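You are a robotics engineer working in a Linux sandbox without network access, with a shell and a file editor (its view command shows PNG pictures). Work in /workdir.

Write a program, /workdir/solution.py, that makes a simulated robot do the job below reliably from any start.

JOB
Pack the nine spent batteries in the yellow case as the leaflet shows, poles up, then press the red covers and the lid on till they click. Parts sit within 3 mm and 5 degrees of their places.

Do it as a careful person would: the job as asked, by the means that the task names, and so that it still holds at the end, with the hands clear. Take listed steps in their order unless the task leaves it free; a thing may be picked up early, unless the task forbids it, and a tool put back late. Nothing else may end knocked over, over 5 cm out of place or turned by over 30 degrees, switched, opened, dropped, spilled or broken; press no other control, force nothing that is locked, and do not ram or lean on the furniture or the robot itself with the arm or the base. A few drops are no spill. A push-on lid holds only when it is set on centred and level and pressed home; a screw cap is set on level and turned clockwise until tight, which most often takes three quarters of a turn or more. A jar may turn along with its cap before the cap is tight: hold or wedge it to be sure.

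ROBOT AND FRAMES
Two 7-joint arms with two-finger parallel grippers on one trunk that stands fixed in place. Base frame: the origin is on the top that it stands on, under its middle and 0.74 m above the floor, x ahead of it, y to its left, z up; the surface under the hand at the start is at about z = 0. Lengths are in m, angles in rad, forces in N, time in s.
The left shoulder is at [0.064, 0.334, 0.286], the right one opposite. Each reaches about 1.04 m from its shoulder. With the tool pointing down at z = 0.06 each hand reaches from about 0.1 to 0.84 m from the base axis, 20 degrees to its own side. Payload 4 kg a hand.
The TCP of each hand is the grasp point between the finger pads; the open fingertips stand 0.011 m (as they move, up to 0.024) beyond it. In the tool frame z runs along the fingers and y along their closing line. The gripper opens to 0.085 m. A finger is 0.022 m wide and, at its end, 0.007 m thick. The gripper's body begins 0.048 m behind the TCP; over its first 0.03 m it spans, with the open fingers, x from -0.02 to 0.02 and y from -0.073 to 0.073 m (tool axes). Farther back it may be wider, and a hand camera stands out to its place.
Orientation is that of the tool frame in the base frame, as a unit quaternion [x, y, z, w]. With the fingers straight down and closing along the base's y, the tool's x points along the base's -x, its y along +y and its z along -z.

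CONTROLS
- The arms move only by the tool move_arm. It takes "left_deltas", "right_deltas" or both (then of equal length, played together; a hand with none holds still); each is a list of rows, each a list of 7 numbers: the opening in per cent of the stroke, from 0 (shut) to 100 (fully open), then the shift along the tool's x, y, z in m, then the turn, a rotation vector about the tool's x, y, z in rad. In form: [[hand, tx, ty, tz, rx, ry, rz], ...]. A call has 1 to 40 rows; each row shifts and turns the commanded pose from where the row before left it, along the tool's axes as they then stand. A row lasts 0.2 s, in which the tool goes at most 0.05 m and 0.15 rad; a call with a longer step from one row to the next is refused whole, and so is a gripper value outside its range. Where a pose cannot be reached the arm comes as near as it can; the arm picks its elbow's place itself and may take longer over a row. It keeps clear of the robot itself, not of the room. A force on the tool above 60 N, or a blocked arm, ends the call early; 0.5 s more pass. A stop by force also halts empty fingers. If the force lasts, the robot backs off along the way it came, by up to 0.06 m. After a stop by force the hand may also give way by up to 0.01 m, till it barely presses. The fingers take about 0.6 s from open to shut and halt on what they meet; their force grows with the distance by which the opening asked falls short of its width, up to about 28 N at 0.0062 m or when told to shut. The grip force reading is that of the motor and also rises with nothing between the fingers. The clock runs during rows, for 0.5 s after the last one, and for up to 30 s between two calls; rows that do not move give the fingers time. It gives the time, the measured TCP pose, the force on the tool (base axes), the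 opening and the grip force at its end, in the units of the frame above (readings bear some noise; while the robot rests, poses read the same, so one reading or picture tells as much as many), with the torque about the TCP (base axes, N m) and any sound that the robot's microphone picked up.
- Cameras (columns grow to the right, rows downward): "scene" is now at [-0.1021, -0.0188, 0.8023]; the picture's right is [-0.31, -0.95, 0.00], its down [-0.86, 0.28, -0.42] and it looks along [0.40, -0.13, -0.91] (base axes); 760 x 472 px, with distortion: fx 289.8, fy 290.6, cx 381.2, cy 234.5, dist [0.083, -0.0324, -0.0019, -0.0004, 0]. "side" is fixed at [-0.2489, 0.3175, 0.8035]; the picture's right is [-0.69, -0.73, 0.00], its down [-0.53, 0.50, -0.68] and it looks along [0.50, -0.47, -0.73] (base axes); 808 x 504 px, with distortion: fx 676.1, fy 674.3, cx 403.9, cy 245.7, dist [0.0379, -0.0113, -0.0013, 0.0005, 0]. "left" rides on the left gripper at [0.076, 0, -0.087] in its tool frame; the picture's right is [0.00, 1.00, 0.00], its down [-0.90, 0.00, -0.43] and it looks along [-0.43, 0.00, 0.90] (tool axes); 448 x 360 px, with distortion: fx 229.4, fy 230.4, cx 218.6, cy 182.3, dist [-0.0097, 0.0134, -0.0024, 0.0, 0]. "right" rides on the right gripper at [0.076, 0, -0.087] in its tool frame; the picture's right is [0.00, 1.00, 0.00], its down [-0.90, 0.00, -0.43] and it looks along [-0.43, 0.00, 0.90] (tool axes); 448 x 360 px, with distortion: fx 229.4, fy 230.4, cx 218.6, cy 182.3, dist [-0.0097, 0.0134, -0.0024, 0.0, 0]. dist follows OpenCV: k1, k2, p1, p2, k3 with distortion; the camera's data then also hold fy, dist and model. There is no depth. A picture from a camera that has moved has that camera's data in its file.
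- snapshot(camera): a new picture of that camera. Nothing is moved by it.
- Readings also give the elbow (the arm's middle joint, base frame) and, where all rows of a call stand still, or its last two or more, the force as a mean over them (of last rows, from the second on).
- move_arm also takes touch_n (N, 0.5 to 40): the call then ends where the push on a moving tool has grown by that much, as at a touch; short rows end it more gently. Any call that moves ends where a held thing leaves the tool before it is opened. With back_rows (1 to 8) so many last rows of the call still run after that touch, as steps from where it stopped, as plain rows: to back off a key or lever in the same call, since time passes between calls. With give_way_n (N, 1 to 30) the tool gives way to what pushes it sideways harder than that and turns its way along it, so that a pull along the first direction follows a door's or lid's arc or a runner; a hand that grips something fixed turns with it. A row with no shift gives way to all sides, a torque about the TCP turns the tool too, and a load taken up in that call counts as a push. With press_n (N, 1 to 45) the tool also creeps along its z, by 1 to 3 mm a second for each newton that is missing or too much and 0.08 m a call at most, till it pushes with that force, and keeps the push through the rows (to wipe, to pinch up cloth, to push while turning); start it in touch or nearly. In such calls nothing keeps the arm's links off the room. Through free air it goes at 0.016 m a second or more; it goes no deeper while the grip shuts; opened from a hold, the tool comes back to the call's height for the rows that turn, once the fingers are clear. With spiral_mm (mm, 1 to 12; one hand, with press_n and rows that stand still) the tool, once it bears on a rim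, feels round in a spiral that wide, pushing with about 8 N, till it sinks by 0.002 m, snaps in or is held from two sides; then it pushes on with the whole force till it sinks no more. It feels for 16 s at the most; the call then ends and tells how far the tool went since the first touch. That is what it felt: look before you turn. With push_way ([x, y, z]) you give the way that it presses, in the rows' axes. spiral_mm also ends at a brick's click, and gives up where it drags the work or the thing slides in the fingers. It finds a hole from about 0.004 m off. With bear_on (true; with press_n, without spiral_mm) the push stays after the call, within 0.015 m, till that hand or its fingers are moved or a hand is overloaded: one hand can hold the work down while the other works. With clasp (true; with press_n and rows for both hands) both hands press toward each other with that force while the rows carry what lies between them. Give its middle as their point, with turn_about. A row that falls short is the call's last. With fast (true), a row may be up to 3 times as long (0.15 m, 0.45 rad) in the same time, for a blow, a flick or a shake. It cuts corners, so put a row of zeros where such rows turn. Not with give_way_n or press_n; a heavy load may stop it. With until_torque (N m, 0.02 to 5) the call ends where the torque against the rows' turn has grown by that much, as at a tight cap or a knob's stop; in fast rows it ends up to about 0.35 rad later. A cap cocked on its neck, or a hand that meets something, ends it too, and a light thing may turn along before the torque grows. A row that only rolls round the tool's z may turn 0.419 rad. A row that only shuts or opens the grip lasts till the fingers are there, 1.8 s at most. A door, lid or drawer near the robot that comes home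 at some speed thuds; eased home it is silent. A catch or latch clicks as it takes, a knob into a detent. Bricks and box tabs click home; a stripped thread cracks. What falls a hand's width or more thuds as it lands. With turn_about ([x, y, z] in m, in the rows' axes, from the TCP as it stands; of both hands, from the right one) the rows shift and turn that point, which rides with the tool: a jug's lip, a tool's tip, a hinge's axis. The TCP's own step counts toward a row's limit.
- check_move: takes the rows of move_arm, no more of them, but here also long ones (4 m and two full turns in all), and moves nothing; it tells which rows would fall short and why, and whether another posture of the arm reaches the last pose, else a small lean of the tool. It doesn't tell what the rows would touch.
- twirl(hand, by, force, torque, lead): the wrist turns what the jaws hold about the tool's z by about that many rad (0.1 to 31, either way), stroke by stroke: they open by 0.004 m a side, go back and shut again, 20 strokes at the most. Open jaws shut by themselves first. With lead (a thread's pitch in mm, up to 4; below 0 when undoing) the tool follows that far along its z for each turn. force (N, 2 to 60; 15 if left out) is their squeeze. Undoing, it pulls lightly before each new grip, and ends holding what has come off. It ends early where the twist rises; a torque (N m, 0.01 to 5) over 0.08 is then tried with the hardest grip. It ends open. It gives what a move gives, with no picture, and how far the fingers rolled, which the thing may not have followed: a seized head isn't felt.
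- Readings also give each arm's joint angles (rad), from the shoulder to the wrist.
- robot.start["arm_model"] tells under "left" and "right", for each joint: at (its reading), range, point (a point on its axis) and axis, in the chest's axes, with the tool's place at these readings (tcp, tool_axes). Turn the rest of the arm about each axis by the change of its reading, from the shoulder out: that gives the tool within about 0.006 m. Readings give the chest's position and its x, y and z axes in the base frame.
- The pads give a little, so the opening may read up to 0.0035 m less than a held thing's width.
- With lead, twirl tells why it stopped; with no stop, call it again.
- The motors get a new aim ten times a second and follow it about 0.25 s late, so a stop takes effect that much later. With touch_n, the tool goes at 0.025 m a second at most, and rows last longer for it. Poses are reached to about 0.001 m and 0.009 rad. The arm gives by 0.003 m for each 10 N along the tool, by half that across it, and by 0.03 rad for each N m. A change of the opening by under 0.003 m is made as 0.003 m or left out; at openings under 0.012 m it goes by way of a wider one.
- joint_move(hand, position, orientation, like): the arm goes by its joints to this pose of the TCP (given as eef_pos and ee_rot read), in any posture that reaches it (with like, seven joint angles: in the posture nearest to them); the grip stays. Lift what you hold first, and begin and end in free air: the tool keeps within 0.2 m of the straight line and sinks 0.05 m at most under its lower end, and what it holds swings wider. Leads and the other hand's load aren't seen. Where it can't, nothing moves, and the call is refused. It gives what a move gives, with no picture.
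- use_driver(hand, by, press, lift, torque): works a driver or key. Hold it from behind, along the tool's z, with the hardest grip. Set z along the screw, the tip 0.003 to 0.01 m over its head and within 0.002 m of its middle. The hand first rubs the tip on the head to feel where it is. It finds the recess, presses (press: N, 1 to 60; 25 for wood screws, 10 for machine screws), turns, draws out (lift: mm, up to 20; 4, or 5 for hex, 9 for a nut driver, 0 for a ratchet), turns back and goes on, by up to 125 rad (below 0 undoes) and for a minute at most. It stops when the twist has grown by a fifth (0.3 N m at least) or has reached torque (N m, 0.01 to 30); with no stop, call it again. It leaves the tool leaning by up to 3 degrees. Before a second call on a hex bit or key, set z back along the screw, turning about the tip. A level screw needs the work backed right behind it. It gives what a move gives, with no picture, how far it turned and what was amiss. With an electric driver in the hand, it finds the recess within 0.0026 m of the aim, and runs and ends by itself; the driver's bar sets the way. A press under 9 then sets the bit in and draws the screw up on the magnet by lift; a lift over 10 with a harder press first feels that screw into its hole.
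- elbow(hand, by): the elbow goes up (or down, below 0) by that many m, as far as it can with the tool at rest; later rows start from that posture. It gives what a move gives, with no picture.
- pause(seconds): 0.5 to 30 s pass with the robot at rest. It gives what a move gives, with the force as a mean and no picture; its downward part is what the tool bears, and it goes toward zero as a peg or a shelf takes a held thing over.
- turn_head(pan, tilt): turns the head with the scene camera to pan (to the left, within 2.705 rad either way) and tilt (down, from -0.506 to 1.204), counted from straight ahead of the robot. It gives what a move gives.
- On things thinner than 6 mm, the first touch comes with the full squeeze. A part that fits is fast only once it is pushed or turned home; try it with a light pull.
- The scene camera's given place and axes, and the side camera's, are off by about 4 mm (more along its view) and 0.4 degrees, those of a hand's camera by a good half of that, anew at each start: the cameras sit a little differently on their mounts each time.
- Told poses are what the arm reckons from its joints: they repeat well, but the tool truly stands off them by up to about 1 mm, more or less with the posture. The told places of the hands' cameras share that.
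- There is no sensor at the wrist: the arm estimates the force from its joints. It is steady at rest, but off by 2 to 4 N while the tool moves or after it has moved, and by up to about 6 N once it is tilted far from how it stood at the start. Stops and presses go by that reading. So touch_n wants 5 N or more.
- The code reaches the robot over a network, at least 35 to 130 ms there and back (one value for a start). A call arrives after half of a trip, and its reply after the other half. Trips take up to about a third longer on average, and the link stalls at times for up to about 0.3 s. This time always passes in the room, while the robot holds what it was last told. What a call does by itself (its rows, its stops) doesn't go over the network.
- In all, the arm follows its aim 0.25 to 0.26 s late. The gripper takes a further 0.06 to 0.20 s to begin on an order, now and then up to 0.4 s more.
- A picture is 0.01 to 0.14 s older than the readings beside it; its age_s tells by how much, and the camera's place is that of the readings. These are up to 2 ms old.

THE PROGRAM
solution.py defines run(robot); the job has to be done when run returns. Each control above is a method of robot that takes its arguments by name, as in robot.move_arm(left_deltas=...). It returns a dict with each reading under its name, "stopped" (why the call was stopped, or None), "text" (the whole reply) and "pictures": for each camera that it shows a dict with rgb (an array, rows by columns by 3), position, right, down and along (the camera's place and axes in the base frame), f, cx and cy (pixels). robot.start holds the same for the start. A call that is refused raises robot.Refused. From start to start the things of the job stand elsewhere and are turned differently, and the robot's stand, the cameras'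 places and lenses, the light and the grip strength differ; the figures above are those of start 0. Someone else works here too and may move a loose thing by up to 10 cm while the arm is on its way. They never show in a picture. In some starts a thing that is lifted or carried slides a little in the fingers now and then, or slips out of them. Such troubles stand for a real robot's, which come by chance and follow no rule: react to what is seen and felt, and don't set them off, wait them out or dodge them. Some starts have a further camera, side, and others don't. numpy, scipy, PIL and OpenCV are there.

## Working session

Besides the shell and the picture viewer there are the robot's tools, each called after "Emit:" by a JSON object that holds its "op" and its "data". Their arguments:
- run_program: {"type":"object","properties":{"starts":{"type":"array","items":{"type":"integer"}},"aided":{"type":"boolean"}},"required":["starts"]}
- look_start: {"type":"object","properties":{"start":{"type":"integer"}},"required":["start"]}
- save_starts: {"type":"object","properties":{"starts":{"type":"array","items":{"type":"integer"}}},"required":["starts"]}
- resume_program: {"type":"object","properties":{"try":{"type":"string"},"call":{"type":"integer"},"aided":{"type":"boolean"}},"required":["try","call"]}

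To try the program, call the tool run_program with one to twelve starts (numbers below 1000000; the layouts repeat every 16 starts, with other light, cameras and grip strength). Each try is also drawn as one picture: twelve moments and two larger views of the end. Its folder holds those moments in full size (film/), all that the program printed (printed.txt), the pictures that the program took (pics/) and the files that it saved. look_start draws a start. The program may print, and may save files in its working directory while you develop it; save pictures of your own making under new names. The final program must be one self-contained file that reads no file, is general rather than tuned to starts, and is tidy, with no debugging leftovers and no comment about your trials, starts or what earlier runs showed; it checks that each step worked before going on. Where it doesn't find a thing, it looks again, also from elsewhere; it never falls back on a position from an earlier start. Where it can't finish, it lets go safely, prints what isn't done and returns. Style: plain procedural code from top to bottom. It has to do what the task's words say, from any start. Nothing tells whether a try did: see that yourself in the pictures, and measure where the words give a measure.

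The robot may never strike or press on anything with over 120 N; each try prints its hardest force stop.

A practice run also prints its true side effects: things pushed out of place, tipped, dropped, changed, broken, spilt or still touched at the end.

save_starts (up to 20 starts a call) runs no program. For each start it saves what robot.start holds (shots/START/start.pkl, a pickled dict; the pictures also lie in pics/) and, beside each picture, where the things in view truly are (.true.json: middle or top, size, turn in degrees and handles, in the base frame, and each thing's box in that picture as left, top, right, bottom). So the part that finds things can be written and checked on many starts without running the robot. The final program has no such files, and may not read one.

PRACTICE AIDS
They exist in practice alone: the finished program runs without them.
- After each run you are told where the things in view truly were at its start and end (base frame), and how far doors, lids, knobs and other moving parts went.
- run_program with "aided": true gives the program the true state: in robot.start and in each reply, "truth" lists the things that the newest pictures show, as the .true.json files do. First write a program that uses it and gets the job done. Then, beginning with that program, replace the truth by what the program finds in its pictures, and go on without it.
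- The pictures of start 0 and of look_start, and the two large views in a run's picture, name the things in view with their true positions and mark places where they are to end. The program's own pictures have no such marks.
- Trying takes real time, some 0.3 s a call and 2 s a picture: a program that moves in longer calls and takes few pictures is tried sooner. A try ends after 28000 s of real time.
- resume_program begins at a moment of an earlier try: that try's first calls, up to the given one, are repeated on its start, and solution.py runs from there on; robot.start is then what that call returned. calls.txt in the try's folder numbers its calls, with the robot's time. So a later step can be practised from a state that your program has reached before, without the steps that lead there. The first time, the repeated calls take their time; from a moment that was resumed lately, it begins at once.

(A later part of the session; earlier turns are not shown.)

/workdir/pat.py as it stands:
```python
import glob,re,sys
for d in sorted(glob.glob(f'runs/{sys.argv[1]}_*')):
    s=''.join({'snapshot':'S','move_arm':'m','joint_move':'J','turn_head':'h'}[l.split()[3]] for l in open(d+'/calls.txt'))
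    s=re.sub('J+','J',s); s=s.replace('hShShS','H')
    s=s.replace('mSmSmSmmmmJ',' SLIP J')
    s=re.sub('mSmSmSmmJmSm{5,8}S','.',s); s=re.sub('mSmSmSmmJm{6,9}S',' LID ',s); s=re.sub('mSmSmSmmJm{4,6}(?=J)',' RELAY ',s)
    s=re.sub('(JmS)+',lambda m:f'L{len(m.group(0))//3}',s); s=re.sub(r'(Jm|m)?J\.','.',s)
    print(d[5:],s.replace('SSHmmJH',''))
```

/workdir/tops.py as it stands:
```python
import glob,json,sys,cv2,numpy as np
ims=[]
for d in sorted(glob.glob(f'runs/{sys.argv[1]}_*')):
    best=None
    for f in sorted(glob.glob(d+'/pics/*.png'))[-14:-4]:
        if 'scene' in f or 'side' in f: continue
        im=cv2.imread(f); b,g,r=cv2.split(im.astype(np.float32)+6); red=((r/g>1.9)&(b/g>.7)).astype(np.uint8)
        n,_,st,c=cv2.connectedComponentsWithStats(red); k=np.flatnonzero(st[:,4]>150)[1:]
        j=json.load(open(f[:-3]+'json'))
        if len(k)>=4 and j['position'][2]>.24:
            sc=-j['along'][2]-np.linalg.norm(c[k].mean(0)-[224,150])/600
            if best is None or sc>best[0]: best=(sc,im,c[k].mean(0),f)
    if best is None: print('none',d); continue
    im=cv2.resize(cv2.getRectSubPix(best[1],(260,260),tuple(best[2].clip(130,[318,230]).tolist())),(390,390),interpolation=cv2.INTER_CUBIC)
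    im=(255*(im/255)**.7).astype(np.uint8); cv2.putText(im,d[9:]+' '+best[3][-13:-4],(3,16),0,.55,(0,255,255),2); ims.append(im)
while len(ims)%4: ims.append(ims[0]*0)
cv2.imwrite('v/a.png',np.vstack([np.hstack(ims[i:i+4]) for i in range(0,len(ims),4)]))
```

Emit:
{"op": "run_program", "data": {"starts": [4012,4013,4014,4015,4016,4017,4018,4019,4020,4021,4022,4023]}}

```text
start 4012: the program ran to its end; ended at 803 s after 471 calls; force stops 0; side effects: none; picture: runs/036_start4012/film.png
truly, at the start (base frame, m): battery case middle [0.25, -0.283, 0.017], turned -91.0 degrees; large round battery middle [0.44, -0.023, 0.031], turned -95.0 degrees; large round battery middle [0.355, -0.064, 0.031], turned 59.0 degrees; large round battery middle [0.125, -0.178, 0.031], turned 137.0 degrees; medium round battery middle [0.264, -0.087, 0.025], turned -24.0 degrees; medium round battery middle [0.383, -0.123, 0.025], turned -126.0 degrees; block battery middle [0.23, -0.563, 0.024], turned -57.0 degrees; block battery middle [0.218, -0.516, 0.024], turned -88.0 degrees; block battery middle [0.444, -0.49, 0.024], turned 12.0 degrees; block battery middle [0.36, -0.611, 0.024], turned -120.0 degrees; pole cover middle [0.079, -0.505, 0.007], turned 128.0 degrees; pole cover middle [0.141, -0.28, 0.007], turned 169.0 degrees; pole cover middle [0.262, -0.468, 0.007], turned 164.0 degrees; pole cover middle [0.384, -0.538, 0.007], turned -42.0 degrees; battery case lid middle [0.392, -0.295, 0.043], turned -88.0 degrees; battery leaflet middle [0.577, -0.305, 0.133], turned -90.0 degrees
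truly, at the end (base frame, m): battery case middle [0.25, -0.283, 0.017], turned -91.0 degrees; large round battery middle [0.276, -0.289, 0.039], turned -142.0 degrees; large round battery middle [0.278, -0.242, 0.039], turned 43.0 degrees; large round battery middle [0.278, -0.195, 0.039], turned 165.0 degrees; medium round battery middle [0.275, -0.373, 0.033], turned -25.0 degrees; medium round battery middle [0.275, -0.333, 0.033], turned -172.0 degrees; block battery middle [0.214, -0.366, 0.032], turned 89.0 degrees; block battery middle [0.216, -0.31, 0.032], turned -91.0 degrees; block battery middle [0.218, -0.198, 0.032], turned 89.0 degrees; block battery middle [0.216, -0.254, 0.032], turned -91.0 degrees; pole cover middle [0.214, -0.366, 0.053], turned -91.0 degrees; pole cover middle [0.216, -0.31, 0.053], turned 89.0 degrees; pole cover middle [0.216, -0.254, 0.053], turned -91.0 degrees; pole cover middle [0.218, -0.198, 0.053], turned 89.0 degrees; battery case lid middle [0.249, -0.283, 0.06], turned -91.0 degrees

start 4013: the program ran to its end; ended at 677 s after 422 calls; force stops 0; side effects: none; picture: runs/036_start4013/film.png
truly, at the start (base frame, m): battery case middle [0.273, -0.149, 0.017], turned -89.0 degrees; large round battery middle [0.39, 0.076, 0.031], turned -165.0 degrees; large round battery middle [0.319, 0.069, 0.031], turned -116.0 degrees; large round battery middle [0.466, 0.072, 0.031], turned 126.0 degrees; medium round battery middle [0.173, -0.159, 0.025], turned -140.0 degrees; medium round battery middle [0.201, 0.076, 0.025], turned -128.0 degrees; block battery middle [0.459, -0.384, 0.024], turned 60.0 degrees; block battery middle [0.47, -0.338, 0.024], turned -11.0 degrees; block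 battery middle [0.344, -0.41, 0.024], turned 92.0 degrees; block battery middle [0.176, -0.26, 0.024], turned -61.0 degrees; pole cover middle [0.134, -0.096, 0.007], turned 143.0 degrees; pole cover middle [0.169, -0.452, 0.007], turned -83.0 degrees; pole cover middle [0.338, -0.361, 0.007], turned -118.0 degrees; pole cover middle [0.134, -0.368, 0.007], turned 123.0 degrees; battery case lid middle [0.433, -0.112, 0.043], turned -83.0 degrees; battery leaflet middle [0.622, -0.136, 0.133], turned -89.0 degrees
truly, at the end (base frame, m): battery case middle [0.273, -0.149, 0.017], turned -89.0 degrees; large round battery middle [0.298, -0.107, 0.039], turned 152.0 degrees; large round battery middle [0.297, -0.06, 0.039], turned -145.0 degrees; large round battery middle [0.3, -0.154, 0.039], turned 158.0 degrees; medium round battery middle [0.301, -0.239, 0.033], turned -108.0 degrees; medium round battery middle [0.301, -0.198, 0.033], turned -141.0 degrees; block battery middle [0.238, -0.121, 0.032], turned 92.0 degrees; block battery middle [0.236, -0.065, 0.032], turned 92.0 degrees; block battery middle [0.24, -0.178, 0.032], turned 91.0 degrees; block battery middle [0.241, -0.234, 0.032], turned -89.0 degrees; pole cover middle [0.238, -0.121, 0.053], turned 92.0 degrees; pole cover middle [0.24, -0.178, 0.053], turned -89.0 degrees; pole cover middle [0.236, -0.065, 0.053], turned -88.0 degrees; pole cover middle [0.241, -0.234, 0.053], turned 91.0 degrees; battery case lid middle [0.273, -0.149, 0.059], turned -89.0 degrees

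start 4014: the program ran to its end; ended at 691 s after 448 calls; force stops 0; side effects: none; picture: runs/036_start4014/film.png
truly, at the start (base frame, m): battery case middle [0.211, -0.131, 0.017], turned -95.0 degrees; large round battery middle [0.45, 0.121, 0.031], turned -32.0 degrees; large round battery middle [0.237, 0.054, 0.031], turned -60.0 degrees; large round battery middle [0.349, 0.156, 0.031], turned 80.0 degrees; medium round battery middle [0.192, 0.126, 0.025], turned -30.0 degrees; medium round battery middle [0.275, 0.11, 0.025], turned 153.0 degrees; block battery middle [0.378, -0.338, 0.024], turned -124.0 degrees; block battery middle [0.317, -0.258, 0.024], turned 53.0 degrees; block battery middle [0.415, -0.281, 0.024], turned -81.0 degrees; block battery middle [0.174, -0.401, 0.024], turned 23.0 degrees; pole cover middle [0.324, -0.313, 0.007], turned 149.0 degrees; pole cover middle [0.213, -0.31, 0.007], turned 150.0 degrees; pole cover middle [0.365, -0.39, 0.007], turned -141.0 degrees; pole cover middle [0.099, -0.181, 0.007], turned 178.0 degrees; battery case lid middle [0.367, -0.077, 0.043], turned -93.0 degrees; battery leaflet middle [0.572, -0.137, 0.133], turned -89.0 degrees
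truly, at the end (base frame, m): battery case middle [0.211, -0.131, 0.017], turned -94.0 degrees; large round battery middle [0.244, -0.045, 0.039], turned -6.0 degrees; large round battery middle [0.24, -0.092, 0.039], turned -94.0 degrees; large round battery middle [0.237, -0.139, 0.039], turned 46.0 degrees; medium round battery middle [0.234, -0.182, 0.033], turned 25.0 degrees; medium round battery middle [0.231, -0.223, 0.033], turned 66.0 degrees; block battery middle [0.179, -0.101, 0.032], turned -94.0 degrees; block battery middle [0.175, -0.156, 0.032], turned 85.0 degrees; block battery middle [0.183, -0.044, 0.032], turned -94.0 degrees; block battery middle [0.17, -0.212, 0.032], turned 86.0 degrees; pole cover middle [0.179, -0.101, 0.053], turned 86.0 degrees; pole cover middle [0.175, -0.156, 0.053], turned 85.0 degrees; pole cover middle [0.17, -0.212, 0.053], turned 86.0 degrees; pole cover middle [0.183, -0.044, 0.053], turned -94.0 degrees; battery case lid middle [0.211, -0.131, 0.059], turned -94.0 degrees

start 4015: the program ran to its end; ended at 748 s after 421 calls; force stops 0; side effects: none; picture: runs/036_start4015/film.png
truly, at the start (base frame, m): battery case middle [0.288, -0.255, 0.017], turned -90.0 degrees; large round battery middle [0.464, -0.124, 0.031], turned 108.0 degrees; large round battery middle [0.335, 0.01, 0.031], turned -172.0 degrees; large round battery middle [0.322, -0.052, 0.031], turned 5.0 degrees; medium round battery middle [0.112, -0.153, 0.025], turned -128.0 degrees; medium round battery middle [0.154, -0.069, 0.025], turned 19.0 degrees; block battery middle [0.086, -0.232, 0.024], turned 158.0 degrees; block battery middle [0.318, -0.506, 0.024], turned -19.0 degrees; block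 battery middle [0.13, -0.431, 0.024], turned 112.0 degrees; block battery middle [0.341, -0.453, 0.024], turned -145.0 degrees; pole cover middle [0.15, -0.368, 0.007], turned 103.0 degrees; pole cover middle [0.43, -0.546, 0.007], turned 120.0 degrees; pole cover middle [0.479, -0.488, 0.007], turned -126.0 degrees; pole cover middle [0.262, -0.446, 0.007], turned 36.0 degrees; battery case lid middle [0.442, -0.312, 0.043], turned -88.0 degrees; battery leaflet middle [0.623, -0.247, 0.133], turned -91.0 degrees
truly, at the end (base frame, m): battery case middle [0.288, -0.255, 0.017], turned -90.0 degrees; large round battery middle [0.315, -0.262, 0.039], turned 78.0 degrees; large round battery middle [0.315, -0.214, 0.039], turned -173.0 degrees; large round battery middle [0.315, -0.167, 0.039], turned 5.0 degrees; medium round battery middle [0.315, -0.345, 0.033], turned -98.0 degrees; medium round battery middle [0.315, -0.306, 0.033], turned -12.0 degrees; block battery middle [0.254, -0.283, 0.032], turned 90.0 degrees; block battery middle [0.254, -0.171, 0.032], turned 90.0 degrees; block battery middle [0.254, -0.34, 0.032], turned 90.0 degrees; block battery middle [0.254, -0.228, 0.032], turned -90.0 degrees; pole cover middle [0.254, -0.34, 0.053], turned 90.0 degrees; pole cover middle [0.254, -0.228, 0.053], turned 90.0 degrees; pole cover middle [0.254, -0.171, 0.053], turned -90.0 degrees; pole cover middle [0.254, -0.283, 0.053], turned 90.0 degrees; battery case lid middle [0.288, -0.255, 0.059], turned -90.0 degrees

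start 4016: the program ran to its end; ended at 733 s after 439 calls; force stops 0; side effects: none; picture: runs/036_start4016/film.png
truly, at the start (base frame, m): battery case middle [0.234, -0.097, 0.017], turned -86.0 degrees; large round battery middle [0.11, 0.103, 0.031], turned -165.0 degrees; large round battery middle [0.218, 0.164, 0.031], turned -66.0 degrees; large round battery middle [0.324, 0.18, 0.031], turned -179.0 degrees; medium round battery middle [0.395, 0.075, 0.025], turned -170.0 degrees; medium round battery middle [0.439, 0.169, 0.025], turned 140.0 degrees; block battery middle [0.119, -0.191, 0.024], turned -102.0 degrees; block battery middle [0.34, -0.417, 0.024], turned 126.0 degrees; block battery middle [0.214, -0.335, 0.024], turned -127.0 degrees; block battery middle [0.351, -0.35, 0.024], turned 132.0 degrees; pole cover middle [0.39, -0.257, 0.007], turned 70.0 degrees; pole cover middle [0.05, -0.241, 0.007], turned 112.0 degrees; pole cover middle [0.327, -0.258, 0.007], turned -14.0 degrees; pole cover middle [0.284, -0.311, 0.007], turned 80.0 degrees; battery case lid middle [0.389, -0.095, 0.043], turned -94.0 degrees; battery leaflet middle [0.577, -0.105, 0.133], turned -90.0 degrees
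truly, at the end (base frame, m): battery case middle [0.233, -0.097, 0.017], turned -85.0 degrees; large round battery middle [0.256, -0.053, 0.039], turned -176.0 degrees; large round battery middle [0.26, -0.1, 0.039], turned -51.0 degrees; large round battery middle [0.253, -0.007, 0.039], turned 140.0 degrees; medium round battery middle [0.263, -0.144, 0.033], turned 149.0 degrees; medium round battery middle [0.267, -0.185, 0.033], turned 129.0 degrees; block battery middle [0.196, -0.072, 0.032], turned -85.0 degrees; block battery middle [0.205, -0.183, 0.032], turned 95.0 degrees; block battery middle [0.201, -0.128, 0.032], turned -86.0 degrees; block battery middle [0.192, -0.016, 0.032], turned -86.0 degrees; pole cover middle [0.196, -0.072, 0.053], turned 95.0 degrees; pole cover middle [0.205, -0.183, 0.053], turned -85.0 degrees; pole cover middle [0.201, -0.128, 0.053], turned -86.0 degrees; pole cover middle [0.192, -0.016, 0.053], turned 94.0 degrees; battery case lid middle [0.233, -0.097, 0.059], turned -85.0 degrees

start 4017: the program ran to its end; ended at 675 s after 406 calls; force stops 0; side effects: none; picture: runs/036_start4017/film.png
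truly, at the start (base frame, m): battery case middle [0.302, -0.479, 0.017], turned -89.0 degrees; large round battery middle [0.311, -0.312, 0.031], turned -25.0 degrees; large round battery middle [0.338, -0.223, 0.031], turned 87.0 degrees; large round battery middle [0.23, -0.284, 0.031], turned -169.0 degrees; medium round battery middle [0.466, -0.288, 0.025], turned 166.0 degrees; medium round battery middle [0.114, -0.409, 0.025], turned -115.0 degrees; block battery middle [0.398, -0.728, 0.024], turned -118.0 degrees; block battery middle [0.101, -0.562, 0.024], turned -6.0 degrees; block battery middle [0.331, -0.695, 0.024], turned -3.0 degrees; block battery middle [0.449, -0.676, 0.024], turned -100.0 degrees; pole cover middle [0.431, -0.624, 0.007], turned 128.0 degrees; pole cover middle [0.148, -0.659, 0.007], turned 35.0 degrees; pole cover middle [0.513, -0.755, 0.007], turned 166.0 degrees; pole cover middle [0.252, -0.669, 0.007], turned -64.0 degrees; battery case lid middle [0.443, -0.455, 0.043], turned -90.0 degrees; twine stand leaflet middle [0.627, 0.065, 0.133], turned -90.0 degrees
truly, at the end (base frame, m): battery case middle [0.296, -0.481, 0.017], turned -87.0 degrees; large round battery middle [0.321, -0.439, 0.039], turned -22.0 degrees; large round battery middle [0.319, -0.391, 0.039], turned 89.0 degrees; large round battery middle [0.324, -0.485, 0.039], turned 88.0 degrees; medium round battery middle [0.327, -0.569, 0.033], turned 107.0 degrees; medium round battery middle [0.326, -0.53, 0.033], turned -112.0 degrees; block battery middle [0.264, -0.51, 0.032], turned -87.0 degrees; block battery middle [0.266, -0.566, 0.032], turned -87.0 degrees; block battery middle [0.259, -0.398, 0.032], turned -87.0 degrees; block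 battery middle [0.261, -0.454, 0.032], turned -87.0 degrees; pole cover middle [0.264, -0.51, 0.053], turned 93.0 degrees; pole cover middle [0.261, -0.454, 0.053], turned 93.0 degrees; pole cover middle [0.266, -0.566, 0.053], turned 93.0 degrees; pole cover middle [0.259, -0.398, 0.053], turned -87.0 degrees; battery case lid middle [0.296, -0.481, 0.059], turned -87.0 degrees

start 4018: the program ran to its end; ended at 627 s after 388 calls; force stops 0; side effects: none; picture: runs/036_start4018/film.png
truly, at the start (base frame, m): battery case middle [0.3, -0.15, 0.017], turned -93.0 degrees; large round battery middle [0.213, 0.045, 0.031], turned -23.0 degrees; large round battery middle [0.367, 0.072, 0.031], turned 115.0 degrees; large round battery middle [0.215, 0.152, 0.031], turned -166.0 degrees; medium round battery middle [0.456, 0.126, 0.025], turned -40.0 degrees; medium round battery middle [0.297, 0.131, 0.025], turned 14.0 degrees; block battery middle [0.463, -0.403, 0.024], turned -82.0 degrees; block battery middle [0.098, -0.206, 0.024], turned -170.0 degrees; block battery middle [0.52, -0.481, 0.024], turned 147.0 degrees; block battery middle [0.252, -0.381, 0.024], turned -174.0 degrees; pole cover middle [0.334, -0.421, 0.007], turned -75.0 degrees; pole cover middle [0.188, -0.207, 0.007], turned -145.0 degrees; pole cover middle [0.436, -0.329, 0.007], turned 122.0 degrees; pole cover middle [0.146, -0.435, 0.007], turned 42.0 degrees; battery case lid middle [0.451, -0.159, 0.043], turned -91.0 degrees; guide pulley middle [0.348, 0.19, 0.007], turned -90.0 degrees
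truly, at the end (base frame, m): battery case middle [0.3, -0.15, 0.017], turned -93.0 degrees; large round battery middle [0.332, -0.063, 0.039], turned -25.0 degrees; large round battery middle [0.329, -0.11, 0.039], turned 97.0 degrees; large round battery middle [0.327, -0.157, 0.039], turned -170.0 degrees; medium round battery middle [0.324, -0.201, 0.033], turned -119.0 degrees; medium round battery middle [0.322, -0.241, 0.033], turned -64.0 degrees; block battery middle [0.271, -0.064, 0.032], turned -93.0 degrees; block battery middle [0.265, -0.176, 0.032], turned -93.0 degrees; block battery middle [0.261, -0.232, 0.032], turned 87.0 degrees; block battery middle [0.268, -0.12, 0.032], turned -93.0 degrees; pole cover middle [0.268, -0.12, 0.053], turned -93.0 degrees; pole cover middle [0.271, -0.064, 0.053], turned -93.0 degrees; pole cover middle [0.265, -0.176, 0.053], turned 87.0 degrees; pole cover middle [0.261, -0.232, 0.053], turned 87.0 degrees; battery case lid middle [0.3, -0.15, 0.059], turned -93.0 degrees

start 4019: the program ran to its end; ended at 577 s after 358 calls; force stops 0; side effects: none; picture: runs/036_start4019/film.png
truly, at the start (base frame, m): battery case middle [0.238, -0.105, 0.017], turned -90.0 degrees; large round battery middle [0.112, 0.17, 0.031], turned -12.0 degrees; large round battery middle [0.206, 0.129, 0.031], turned 153.0 degrees; large round battery middle [0.27, 0.096, 0.031], turned 125.0 degrees; medium round battery middle [0.103, -0.097, 0.025], turned 116.0 degrees; medium round battery middle [0.395, 0.121, 0.025], turned 121.0 degrees; block battery middle [0.404, -0.33, 0.024], turned -106.0 degrees; block battery middle [0.331, -0.335, 0.024], turned 74.0 degrees; block battery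 middle [0.227, -0.401, 0.024], turned 77.0 degrees; block battery middle [0.24, -0.348, 0.024], turned -92.0 degrees; pole cover middle [0.134, -0.17, 0.007], turned 169.0 degrees; pole cover middle [0.156, -0.383, 0.007], turned -75.0 degrees; pole cover middle [0.447, -0.383, 0.007], turned -65.0 degrees; pole cover middle [0.351, -0.394, 0.007], turned 78.0 degrees; battery case lid middle [0.38, -0.072, 0.043], turned -87.0 degrees; battery leaflet middle [0.569, -0.094, 0.133], turned -90.0 degrees
truly, at the end (base frame, m): battery case middle [0.237, -0.105, 0.017], turned -90.0 degrees; large round battery middle [0.264, -0.064, 0.039], turned -43.0 degrees; large round battery middle [0.264, -0.111, 0.039], turned 108.0 degrees; large round battery middle [0.264, -0.017, 0.039], turned 109.0 degrees; medium round battery middle [0.264, -0.195, 0.033], turned 146.0 degrees; medium round battery middle [0.264, -0.155, 0.033], turned 91.0 degrees; block battery middle [0.203, -0.021, 0.032], turned -90.0 degrees; block battery middle [0.204, -0.077, 0.032], turned 90.0 degrees; block battery middle [0.204, -0.189, 0.032], turned 90.0 degrees; block battery middle [0.204, -0.132, 0.032], turned -90.0 degrees; pole cover middle [0.203, -0.021, 0.053], turned -90.0 degrees; pole cover middle [0.204, -0.189, 0.053], turned -90.0 degrees; pole cover middle [0.204, -0.077, 0.053], turned -90.0 degrees; pole cover middle [0.204, -0.132, 0.053], turned 90.0 degrees; battery case lid middle [0.237, -0.105, 0.059], turned -90.0 degrees

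start 4020: the program ran to its end; ended at 1131 s after 619 calls; force stops 0; side effects: none; picture: runs/036_start4020/film.png
truly, at the start (base frame, m): battery case middle [0.236, -0.08, 0.017], turned -91.0 degrees; large round battery middle [0.123, 0.209, 0.031], turned 18.0 degrees; large round battery middle [0.402, 0.143, 0.031], turned -51.0 degrees; large round battery middle [0.299, 0.111, 0.031], turned -79.0 degrees; medium round battery middle [0.106, 0.051, 0.025], turned 161.0 degrees; medium round battery middle [0.084, -0.021, 0.025], turned 27.0 degrees; block battery middle [0.282, -0.248, 0.024], turned -66.0 degrees; block battery middle [0.205, -0.312, 0.024], turned 13.0 degrees; block battery middle [0.276, -0.386, 0.024], turned 17.0 degrees; block battery middle [0.374, -0.257, 0.024], turned -62.0 degrees; pole cover middle [0.135, -0.196, 0.007], turned -153.0 degrees; pole cover middle [0.443, -0.345, 0.007], turned 123.0 degrees; pole cover middle [0.35, -0.314, 0.007], turned -105.0 degrees; pole cover middle [0.548, -0.37, 0.007], turned -3.0 degrees; battery case lid middle [0.4, -0.095, 0.043], turned -88.0 degrees; battery leaflet middle [0.577, -0.105, 0.133], turned -90.0 degrees
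truly, at the end (base frame, m): battery case middle [0.235, -0.076, 0.017], turned -91.0 degrees; large round battery middle [0.261, -0.082, 0.039], turned -22.0 degrees; large round battery middle [0.262, -0.036, 0.039], turned -52.0 degrees; large round battery middle [0.263, 0.012, 0.039], turned -80.0 degrees; medium round battery middle [0.261, -0.126, 0.033], turned 176.0 degrees; medium round battery middle [0.261, -0.166, 0.033], turned 101.0 degrees; block battery middle [0.201, -0.048, 0.032], turned -90.0 degrees; block battery middle [0.199, -0.159, 0.032], turned -90.0 degrees; block battery middle [0.201, -0.104, 0.032], turned 90.0 degrees; block battery middle [0.202, 0.009, 0.032], turned -90.0 degrees; pole cover middle [0.201, -0.104, 0.053], turned -91.0 degrees; pole cover middle [0.202, 0.009, 0.053], turned -90.0 degrees; pole cover middle [0.201, -0.048, 0.053], turned -90.0 degrees; pole cover middle [0.199, -0.159, 0.053], turned -91.0 degrees; battery case lid middle [0.235, -0.076, 0.059], turned 89.0 degrees

start 4021: the program ran to its end; ended at 631 s after 389 calls; force stops 0; side effects: none; picture: runs/036_start4021/film.png
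truly, at the start (base frame, m): battery case middle [0.241, -0.1, 0.017], turned -88.0 degrees; large round battery middle [0.081, -0.116, 0.031], turned 138.0 degrees; large round battery middle [0.149, 0.077, 0.031], turned 141.0 degrees; large round battery middle [0.364, 0.091, 0.031], turned -112.0 degrees; medium round battery middle [0.371, 0.188, 0.025], turned -66.0 degrees; medium round battery middle [0.306, 0.168, 0.025], turned -67.0 degrees; block battery middle [0.197, -0.279, 0.024], turned 27.0 degrees; block battery middle [0.266, -0.341, 0.024], turned -26.0 degrees; block battery middle [0.149, -0.335, 0.024], turned 47.0 degrees; block battery middle [0.247, -0.255, 0.024], turned -17.0 degrees; pole cover middle [0.21, 0.055, 0.007], turned -97.0 degrees; pole cover middle [0.336, -0.321, 0.007], turned -157.0 degrees; pole cover middle [0.123, -0.176, 0.007], turned 24.0 degrees; pole cover middle [0.499, -0.368, 0.007], turned -61.0 degrees; battery case lid middle [0.386, -0.108, 0.043], turned -89.0 degrees; battery leaflet middle [0.577, -0.105, 0.133], turned -90.0 degrees
truly, at the end (base frame, m): battery case middle [0.241, -0.1, 0.017], turned -88.0 degrees; large round battery middle [0.268, -0.105, 0.039], turned 140.0 degrees; large round battery middle [0.265, -0.01, 0.039], turned 128.0 degrees; large round battery middle [0.267, -0.057, 0.039], turned -125.0 degrees; medium round battery middle [0.269, -0.149, 0.033], turned -79.0 degrees; medium round battery middle [0.271, -0.189, 0.033], turned -140.0 degrees; block battery middle [0.208, -0.129, 0.032], turned 92.0 degrees; block battery middle [0.206, -0.073, 0.032], turned -88.0 degrees; block battery middle [0.21, -0.185, 0.032], turned -88.0 degrees; block battery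 middle [0.203, -0.017, 0.032], turned -88.0 degrees; pole cover middle [0.206, -0.073, 0.053], turned -88.0 degrees; pole cover middle [0.208, -0.129, 0.053], turned -88.0 degrees; pole cover middle [0.203, -0.017, 0.053], turned 92.0 degrees; pole cover middle [0.21, -0.185, 0.053], turned -88.0 degrees; battery case lid middle [0.241, -0.1, 0.059], turned -88.0 degrees

start 4022: the program ran to its end; ended at 765 s after 464 calls; force stops 0; side effects: none; picture: runs/036_start4022/film.png
truly, at the start (base frame, m): battery case middle [0.242, -0.1, 0.017], turned -90.0 degrees; large round battery middle [0.05, -0.112, 0.031], turned -172.0 degrees; large round battery middle [0.478, 0.153, 0.031], turned 100.0 degrees; large round battery middle [0.392, 0.098, 0.031], turned 145.0 degrees; medium round battery middle [0.285, 0.131, 0.025], turned -2.0 degrees; medium round battery middle [0.059, 0.066, 0.025], turned -72.0 degrees; block battery middle [0.253, -0.262, 0.024], turned 14.0 degrees; block battery middle [0.303, -0.298, 0.024], turned 101.0 degrees; block battery middle [0.431, -0.42, 0.024], turned -84.0 degrees; block battery middle [0.147, -0.076, 0.024], turned 73.0 degrees; pole cover middle [0.226, -0.324, 0.007], turned 74.0 degrees; pole cover middle [-0.012, -0.237, 0.007], turned -15.0 degrees; pole cover middle [0.36, -0.289, 0.007], turned -135.0 degrees; pole cover middle [0.284, -0.416, 0.007], turned -27.0 degrees; battery case lid middle [0.396, -0.066, 0.043], turned -93.0 degrees; battery leaflet middle [0.577, -0.105, 0.133], turned -90.0 degrees
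truly, at the end (base frame, m): battery case middle [0.242, -0.1, 0.017], turned -90.0 degrees; large round battery middle [0.268, -0.059, 0.039], turned -172.0 degrees; large round battery middle [0.269, -0.012, 0.039], turned 86.0 degrees; large round battery middle [0.269, -0.106, 0.039], turned 129.0 degrees; medium round battery middle [0.269, -0.151, 0.033], turned -2.0 degrees; medium round battery middle [0.269, -0.191, 0.033], turned -71.0 degrees; block battery middle [0.207, -0.017, 0.032], turned 90.0 degrees; block battery middle [0.208, -0.073, 0.032], turned 90.0 degrees; block battery middle [0.208, -0.185, 0.032], turned -90.0 degrees; block battery middle [0.208, -0.129, 0.032], turned 90.0 degrees; pole cover middle [0.208, -0.073, 0.053], turned 90.0 degrees; pole cover middle [0.208, -0.129, 0.053], turned 90.0 degrees; pole cover middle [0.207, -0.017, 0.053], turned -90.0 degrees; pole cover middle [0.208, -0.185, 0.053], turned -90.0 degrees; battery case lid middle [0.242, -0.1, 0.059], turned -90.0 degrees

start 4023: the program ran to its end; ended at 788 s after 468 calls; force stops 0; side effects: none; picture: runs/036_start4023/film.png
truly, at the start (base frame, m): battery case middle [0.234, -0.085, 0.017], turned -93.0 degrees; large round battery middle [0.387, 0.1, 0.031], turned -135.0 degrees; large round battery middle [0.098, 0.049, 0.031], turned 121.0 degrees; large round battery middle [0.109, -0.106, 0.031], turned 109.0 degrees; medium round battery middle [0.43, 0.202, 0.025], turned 108.0 degrees; medium round battery middle [0.251, 0.155, 0.025], turned -119.0 degrees; block battery middle [0.267, -0.326, 0.024], turned 4.0 degrees; block battery middle [0.382, -0.35, 0.024], turned -123.0 degrees; block battery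 middle [0.13, -0.236, 0.024], turned -166.0 degrees; block battery middle [0.485, -0.348, 0.024], turned -125.0 degrees; pole cover middle [0.382, -0.401, 0.007], turned -165.0 degrees; pole cover middle [0.151, -0.381, 0.007], turned -18.0 degrees; pole cover middle [0.197, -0.327, 0.007], turned 67.0 degrees; pole cover middle [0.248, -0.269, 0.007], turned 135.0 degrees; battery case lid middle [0.387, -0.151, 0.043], turned -89.0 degrees; battery leaflet middle [0.577, -0.105, 0.133], turned -90.0 degrees
truly, at the end (base frame, m): battery case middle [0.234, -0.085, 0.017], turned -93.0 degrees; large round battery middle [0.266, 0.002, 0.039], turned -138.0 degrees; large round battery middle [0.261, -0.092, 0.039], turned 163.0 degrees; large round battery middle [0.263, -0.046, 0.039], turned 121.0 degrees; medium round battery middle [0.255, -0.176, 0.033], turned 15.0 degrees; medium round battery middle [0.258, -0.136, 0.033], turned -153.0 degrees; block battery middle [0.202, -0.054, 0.032], turned 87.0 degrees; block battery middle [0.206, 0.001, 0.032], turned -93.0 degrees; block battery middle [0.199, -0.11, 0.032], turned 86.0 degrees; block battery middle [0.195, -0.166, 0.032], turned -93.0 degrees; pole cover middle [0.199, -0.11, 0.053], turned 86.0 degrees; pole cover middle [0.195, -0.166, 0.053], turned -93.0 degrees; pole cover middle [0.202, -0.054, 0.053], turned 87.0 degrees; pole cover middle [0.206, 0.001, 0.053], turned 87.0 degrees; battery case lid middle [0.234, -0.085, 0.059], turned -93.0 degrees
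```

```bash
cd /workdir && cp solution.py safe_v3.py && python3 pat.py 036; python3 tops.py 036; for d in runs/036_*; do echo $d: $(cat $d/printed.txt | tail -3); done
```

```text
036_start4012 L12.......mJ RELAY L3.....JmmJ RELAY L3mJ RELAY L3mJ RELAY L3.mJmmmL1mJ LID J
036_start4013 L15...........mJ RELAY L3.mJ RELAY L3.mJmmmL1mJ LID J
036_start4014 L24...mL1mS.JHL2....mJ RELAY L3mL1mSmSmmL2JmmmmmmmmS....L1mJ LID J
036_start4015 L12........JmJ RELAY L3....mJ RELAY L3.L1JmJ LID J
036_start4016 L21..mL1mSmJHL1.........L3.mJ RELAY L3.L1mJ LID J
036_start4017 L16mL1mSmSmmL1mmmmmL1mmmmmS..mL1mSmL1mSmJ RELAY L3.JHL1.........L1mJ LID J
036_start4018 L15........JmJ RELAY L3.....L1mJ LID J
036_start4019 L13.............L1mJ LID J
036_start4020 L34..JmL1mSmL3.....mJ SLIP L6.JmJ RELAY L3mJ RELAY L3....L9mJ RELAY L3.L1mJ RELAY JmmmmmmmmmSJ
036_start4021 L9........mJ RELAY L3....JmJ RELAY L3.L1mJ LID J
036_start4022 L36.............L1mJ SLIP L7mJ LID J
036_start4023 L34.....L3.......JmJ RELAY L3.L1mJ LID J
runs/036_start4012:
runs/036_start4013:
runs/036_start4014:
runs/036_start4015:
runs/036_start4016:
runs/036_start4017:
runs/036_start4018:
runs/036_start4019:
runs/036_start4020:
runs/036_start4021:
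runs/036_start4022:
runs/036_start4023:
```

View /workdir/v/a.png

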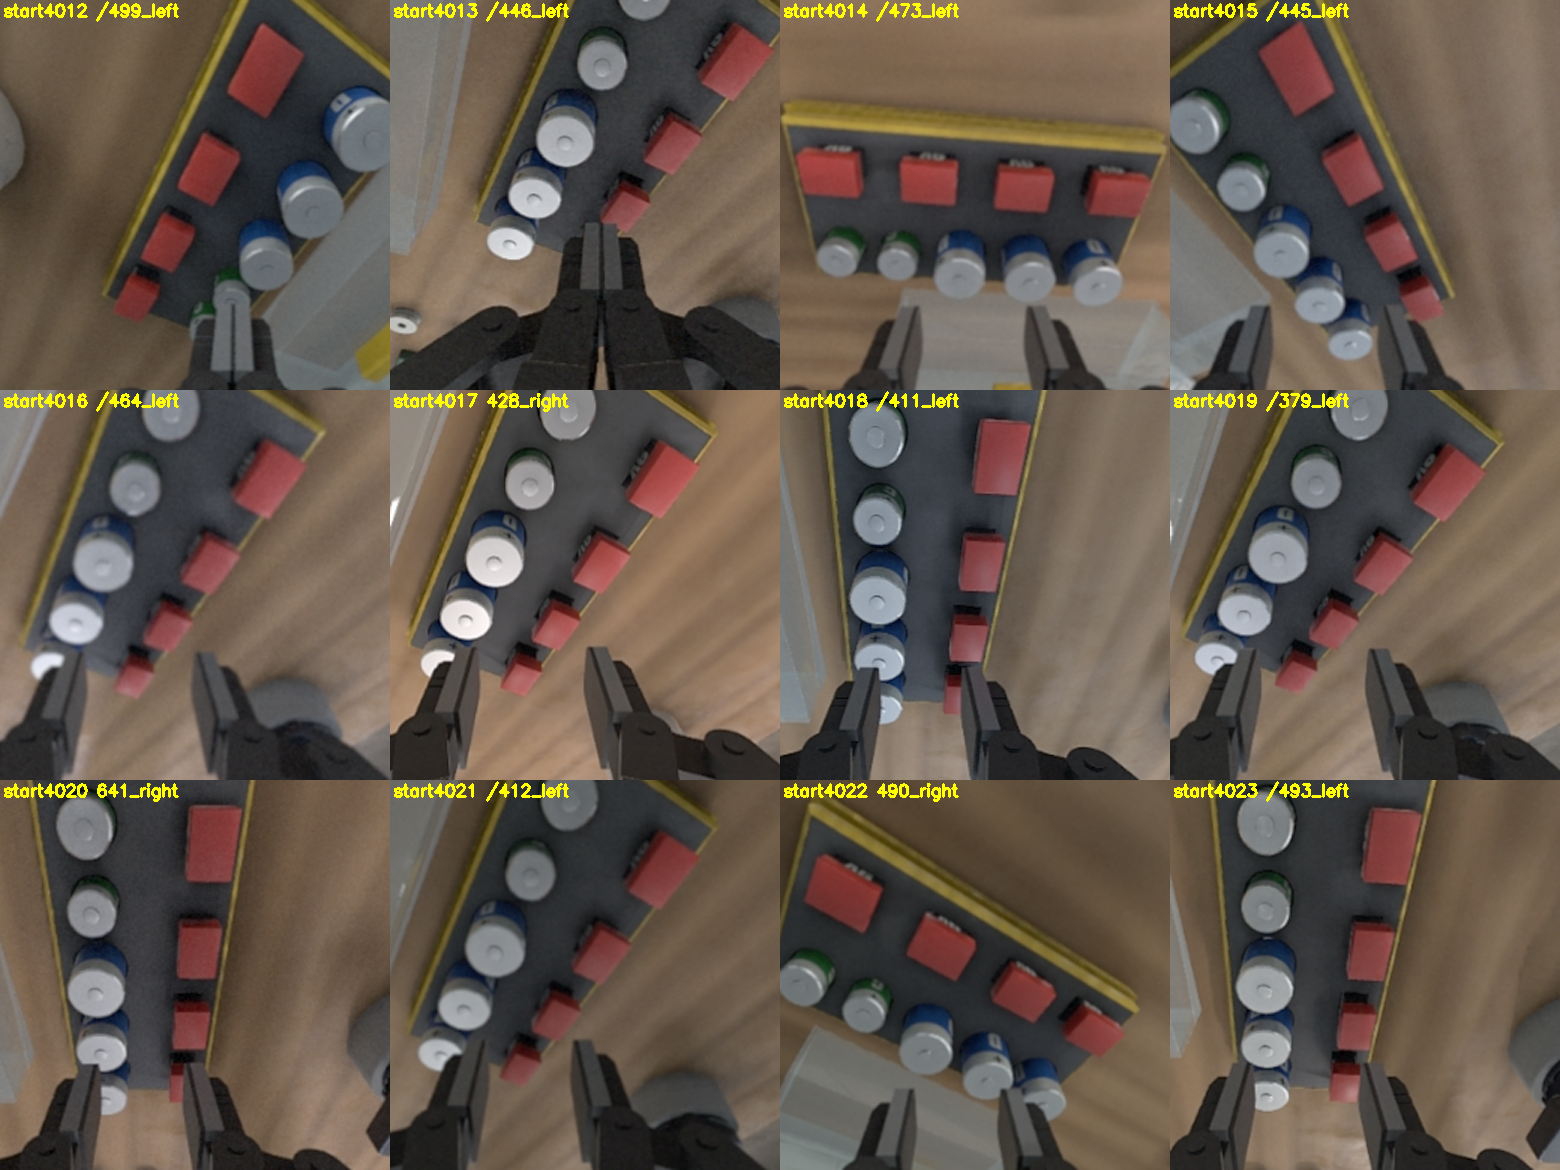

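```bash
cd /workdir && cat pat.py; ls runs/036_start4020; tail -45 runs/036_start4020/calls.txt | cut -c1-220; echo; tail -14 runs/036_start4012/calls.txt | cut -c1-220
```

```text
import glob,re,sys
for d in sorted(glob.glob(f'runs/{sys.argv[1]}_*')):
    s=''.join({'snapshot':'S','move_arm':'m','joint_move':'J','turn_head':'h'}[l.split()[3]] for l in open(d+'/calls.txt'))
    s=re.sub('J+','J',s); s=s.replace('hShShS','H')
    s=s.replace('mSmSmSmmmmJ',' SLIP J')
    s=re.sub('mSmSmSmmJmSm{5,8}S','.',s); s=re.sub('mSmSmSmmJm{6,9}S',' LID ',s); s=re.sub('mSmSmSmmJm{4,6}(?=J)',' RELAY ',s)
    s=re.sub('(JmS)+',lambda m:f'L{len(m.group(0))//3}',s); s=re.sub(r'(Jm|m)?J\.','.',s)
    print(d[5:],s.replace('SSHmmJH',''))
calls.txt
film
film.png
pics
printed.txt
solution.py
575 1034.3 s joint_move
576 1035.0 s move_arm
577 1035.1 s snapshot
578 1037.3 s move_arm
579 1038.7 s move_arm
580 1047.1 s move_arm
581 1048.2 s move_arm
582 1049.7 s move_arm
583 1050.6 s move_arm
584 1051.8 s move_arm
585 1052.8 s move_arm
586 1052.8 s snapshot
587 1055.5 s joint_move
588 1056.3 s move_arm
589 1056.4 s snapshot
590 1057.5 s move_arm
591 1059.5 s joint_move
592 1060.5 s move_arm
593 1060.6 s snapshot
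594 1063.5 s move_arm
595 1063.6 s snapshot
596 1066.2 s move_arm
597 1066.2 s snapshot
598 1067.5 s move_arm
599 1069.2 s move_arm
600 1071.1 s joint_move
601 1071.9 s move_arm
602 1074.9 s move_arm
603 1076.5 s move_arm
604 1093.5 s move_arm
605 1094.5 s move_arm
606 1095.9 s move_arm
607 1105.6 s joint_move
608 1106.3 s move_arm
609 1109.4 s move_arm
610 1111.0 s move_arm
611 1119.6 s move_arm
612 1120.6 s move_arm
613 1122.4 s move_arm
614 1123.3 s move_arm
615 1124.9 s move_arm
616 1126.1 s move_arm
617 1126.1 s snapshot
618 1128.8 s joint_move
619 1131.2 s joint_move

458 781.9 s snapshot
459 783.1 s move_arm
460 784.7 s move_arm
461 786.3 s joint_move
462 787.1 s move_arm
463 790.1 s move_arm
464 792.1 s move_arm
465 794.0 s move_arm
466 795.4 s move_arm
467 797.0 s move_arm
468 798.2 s move_arm
469 798.2 s snapshot
470 800.6 s joint_move
471 802.9 s joint_move
```

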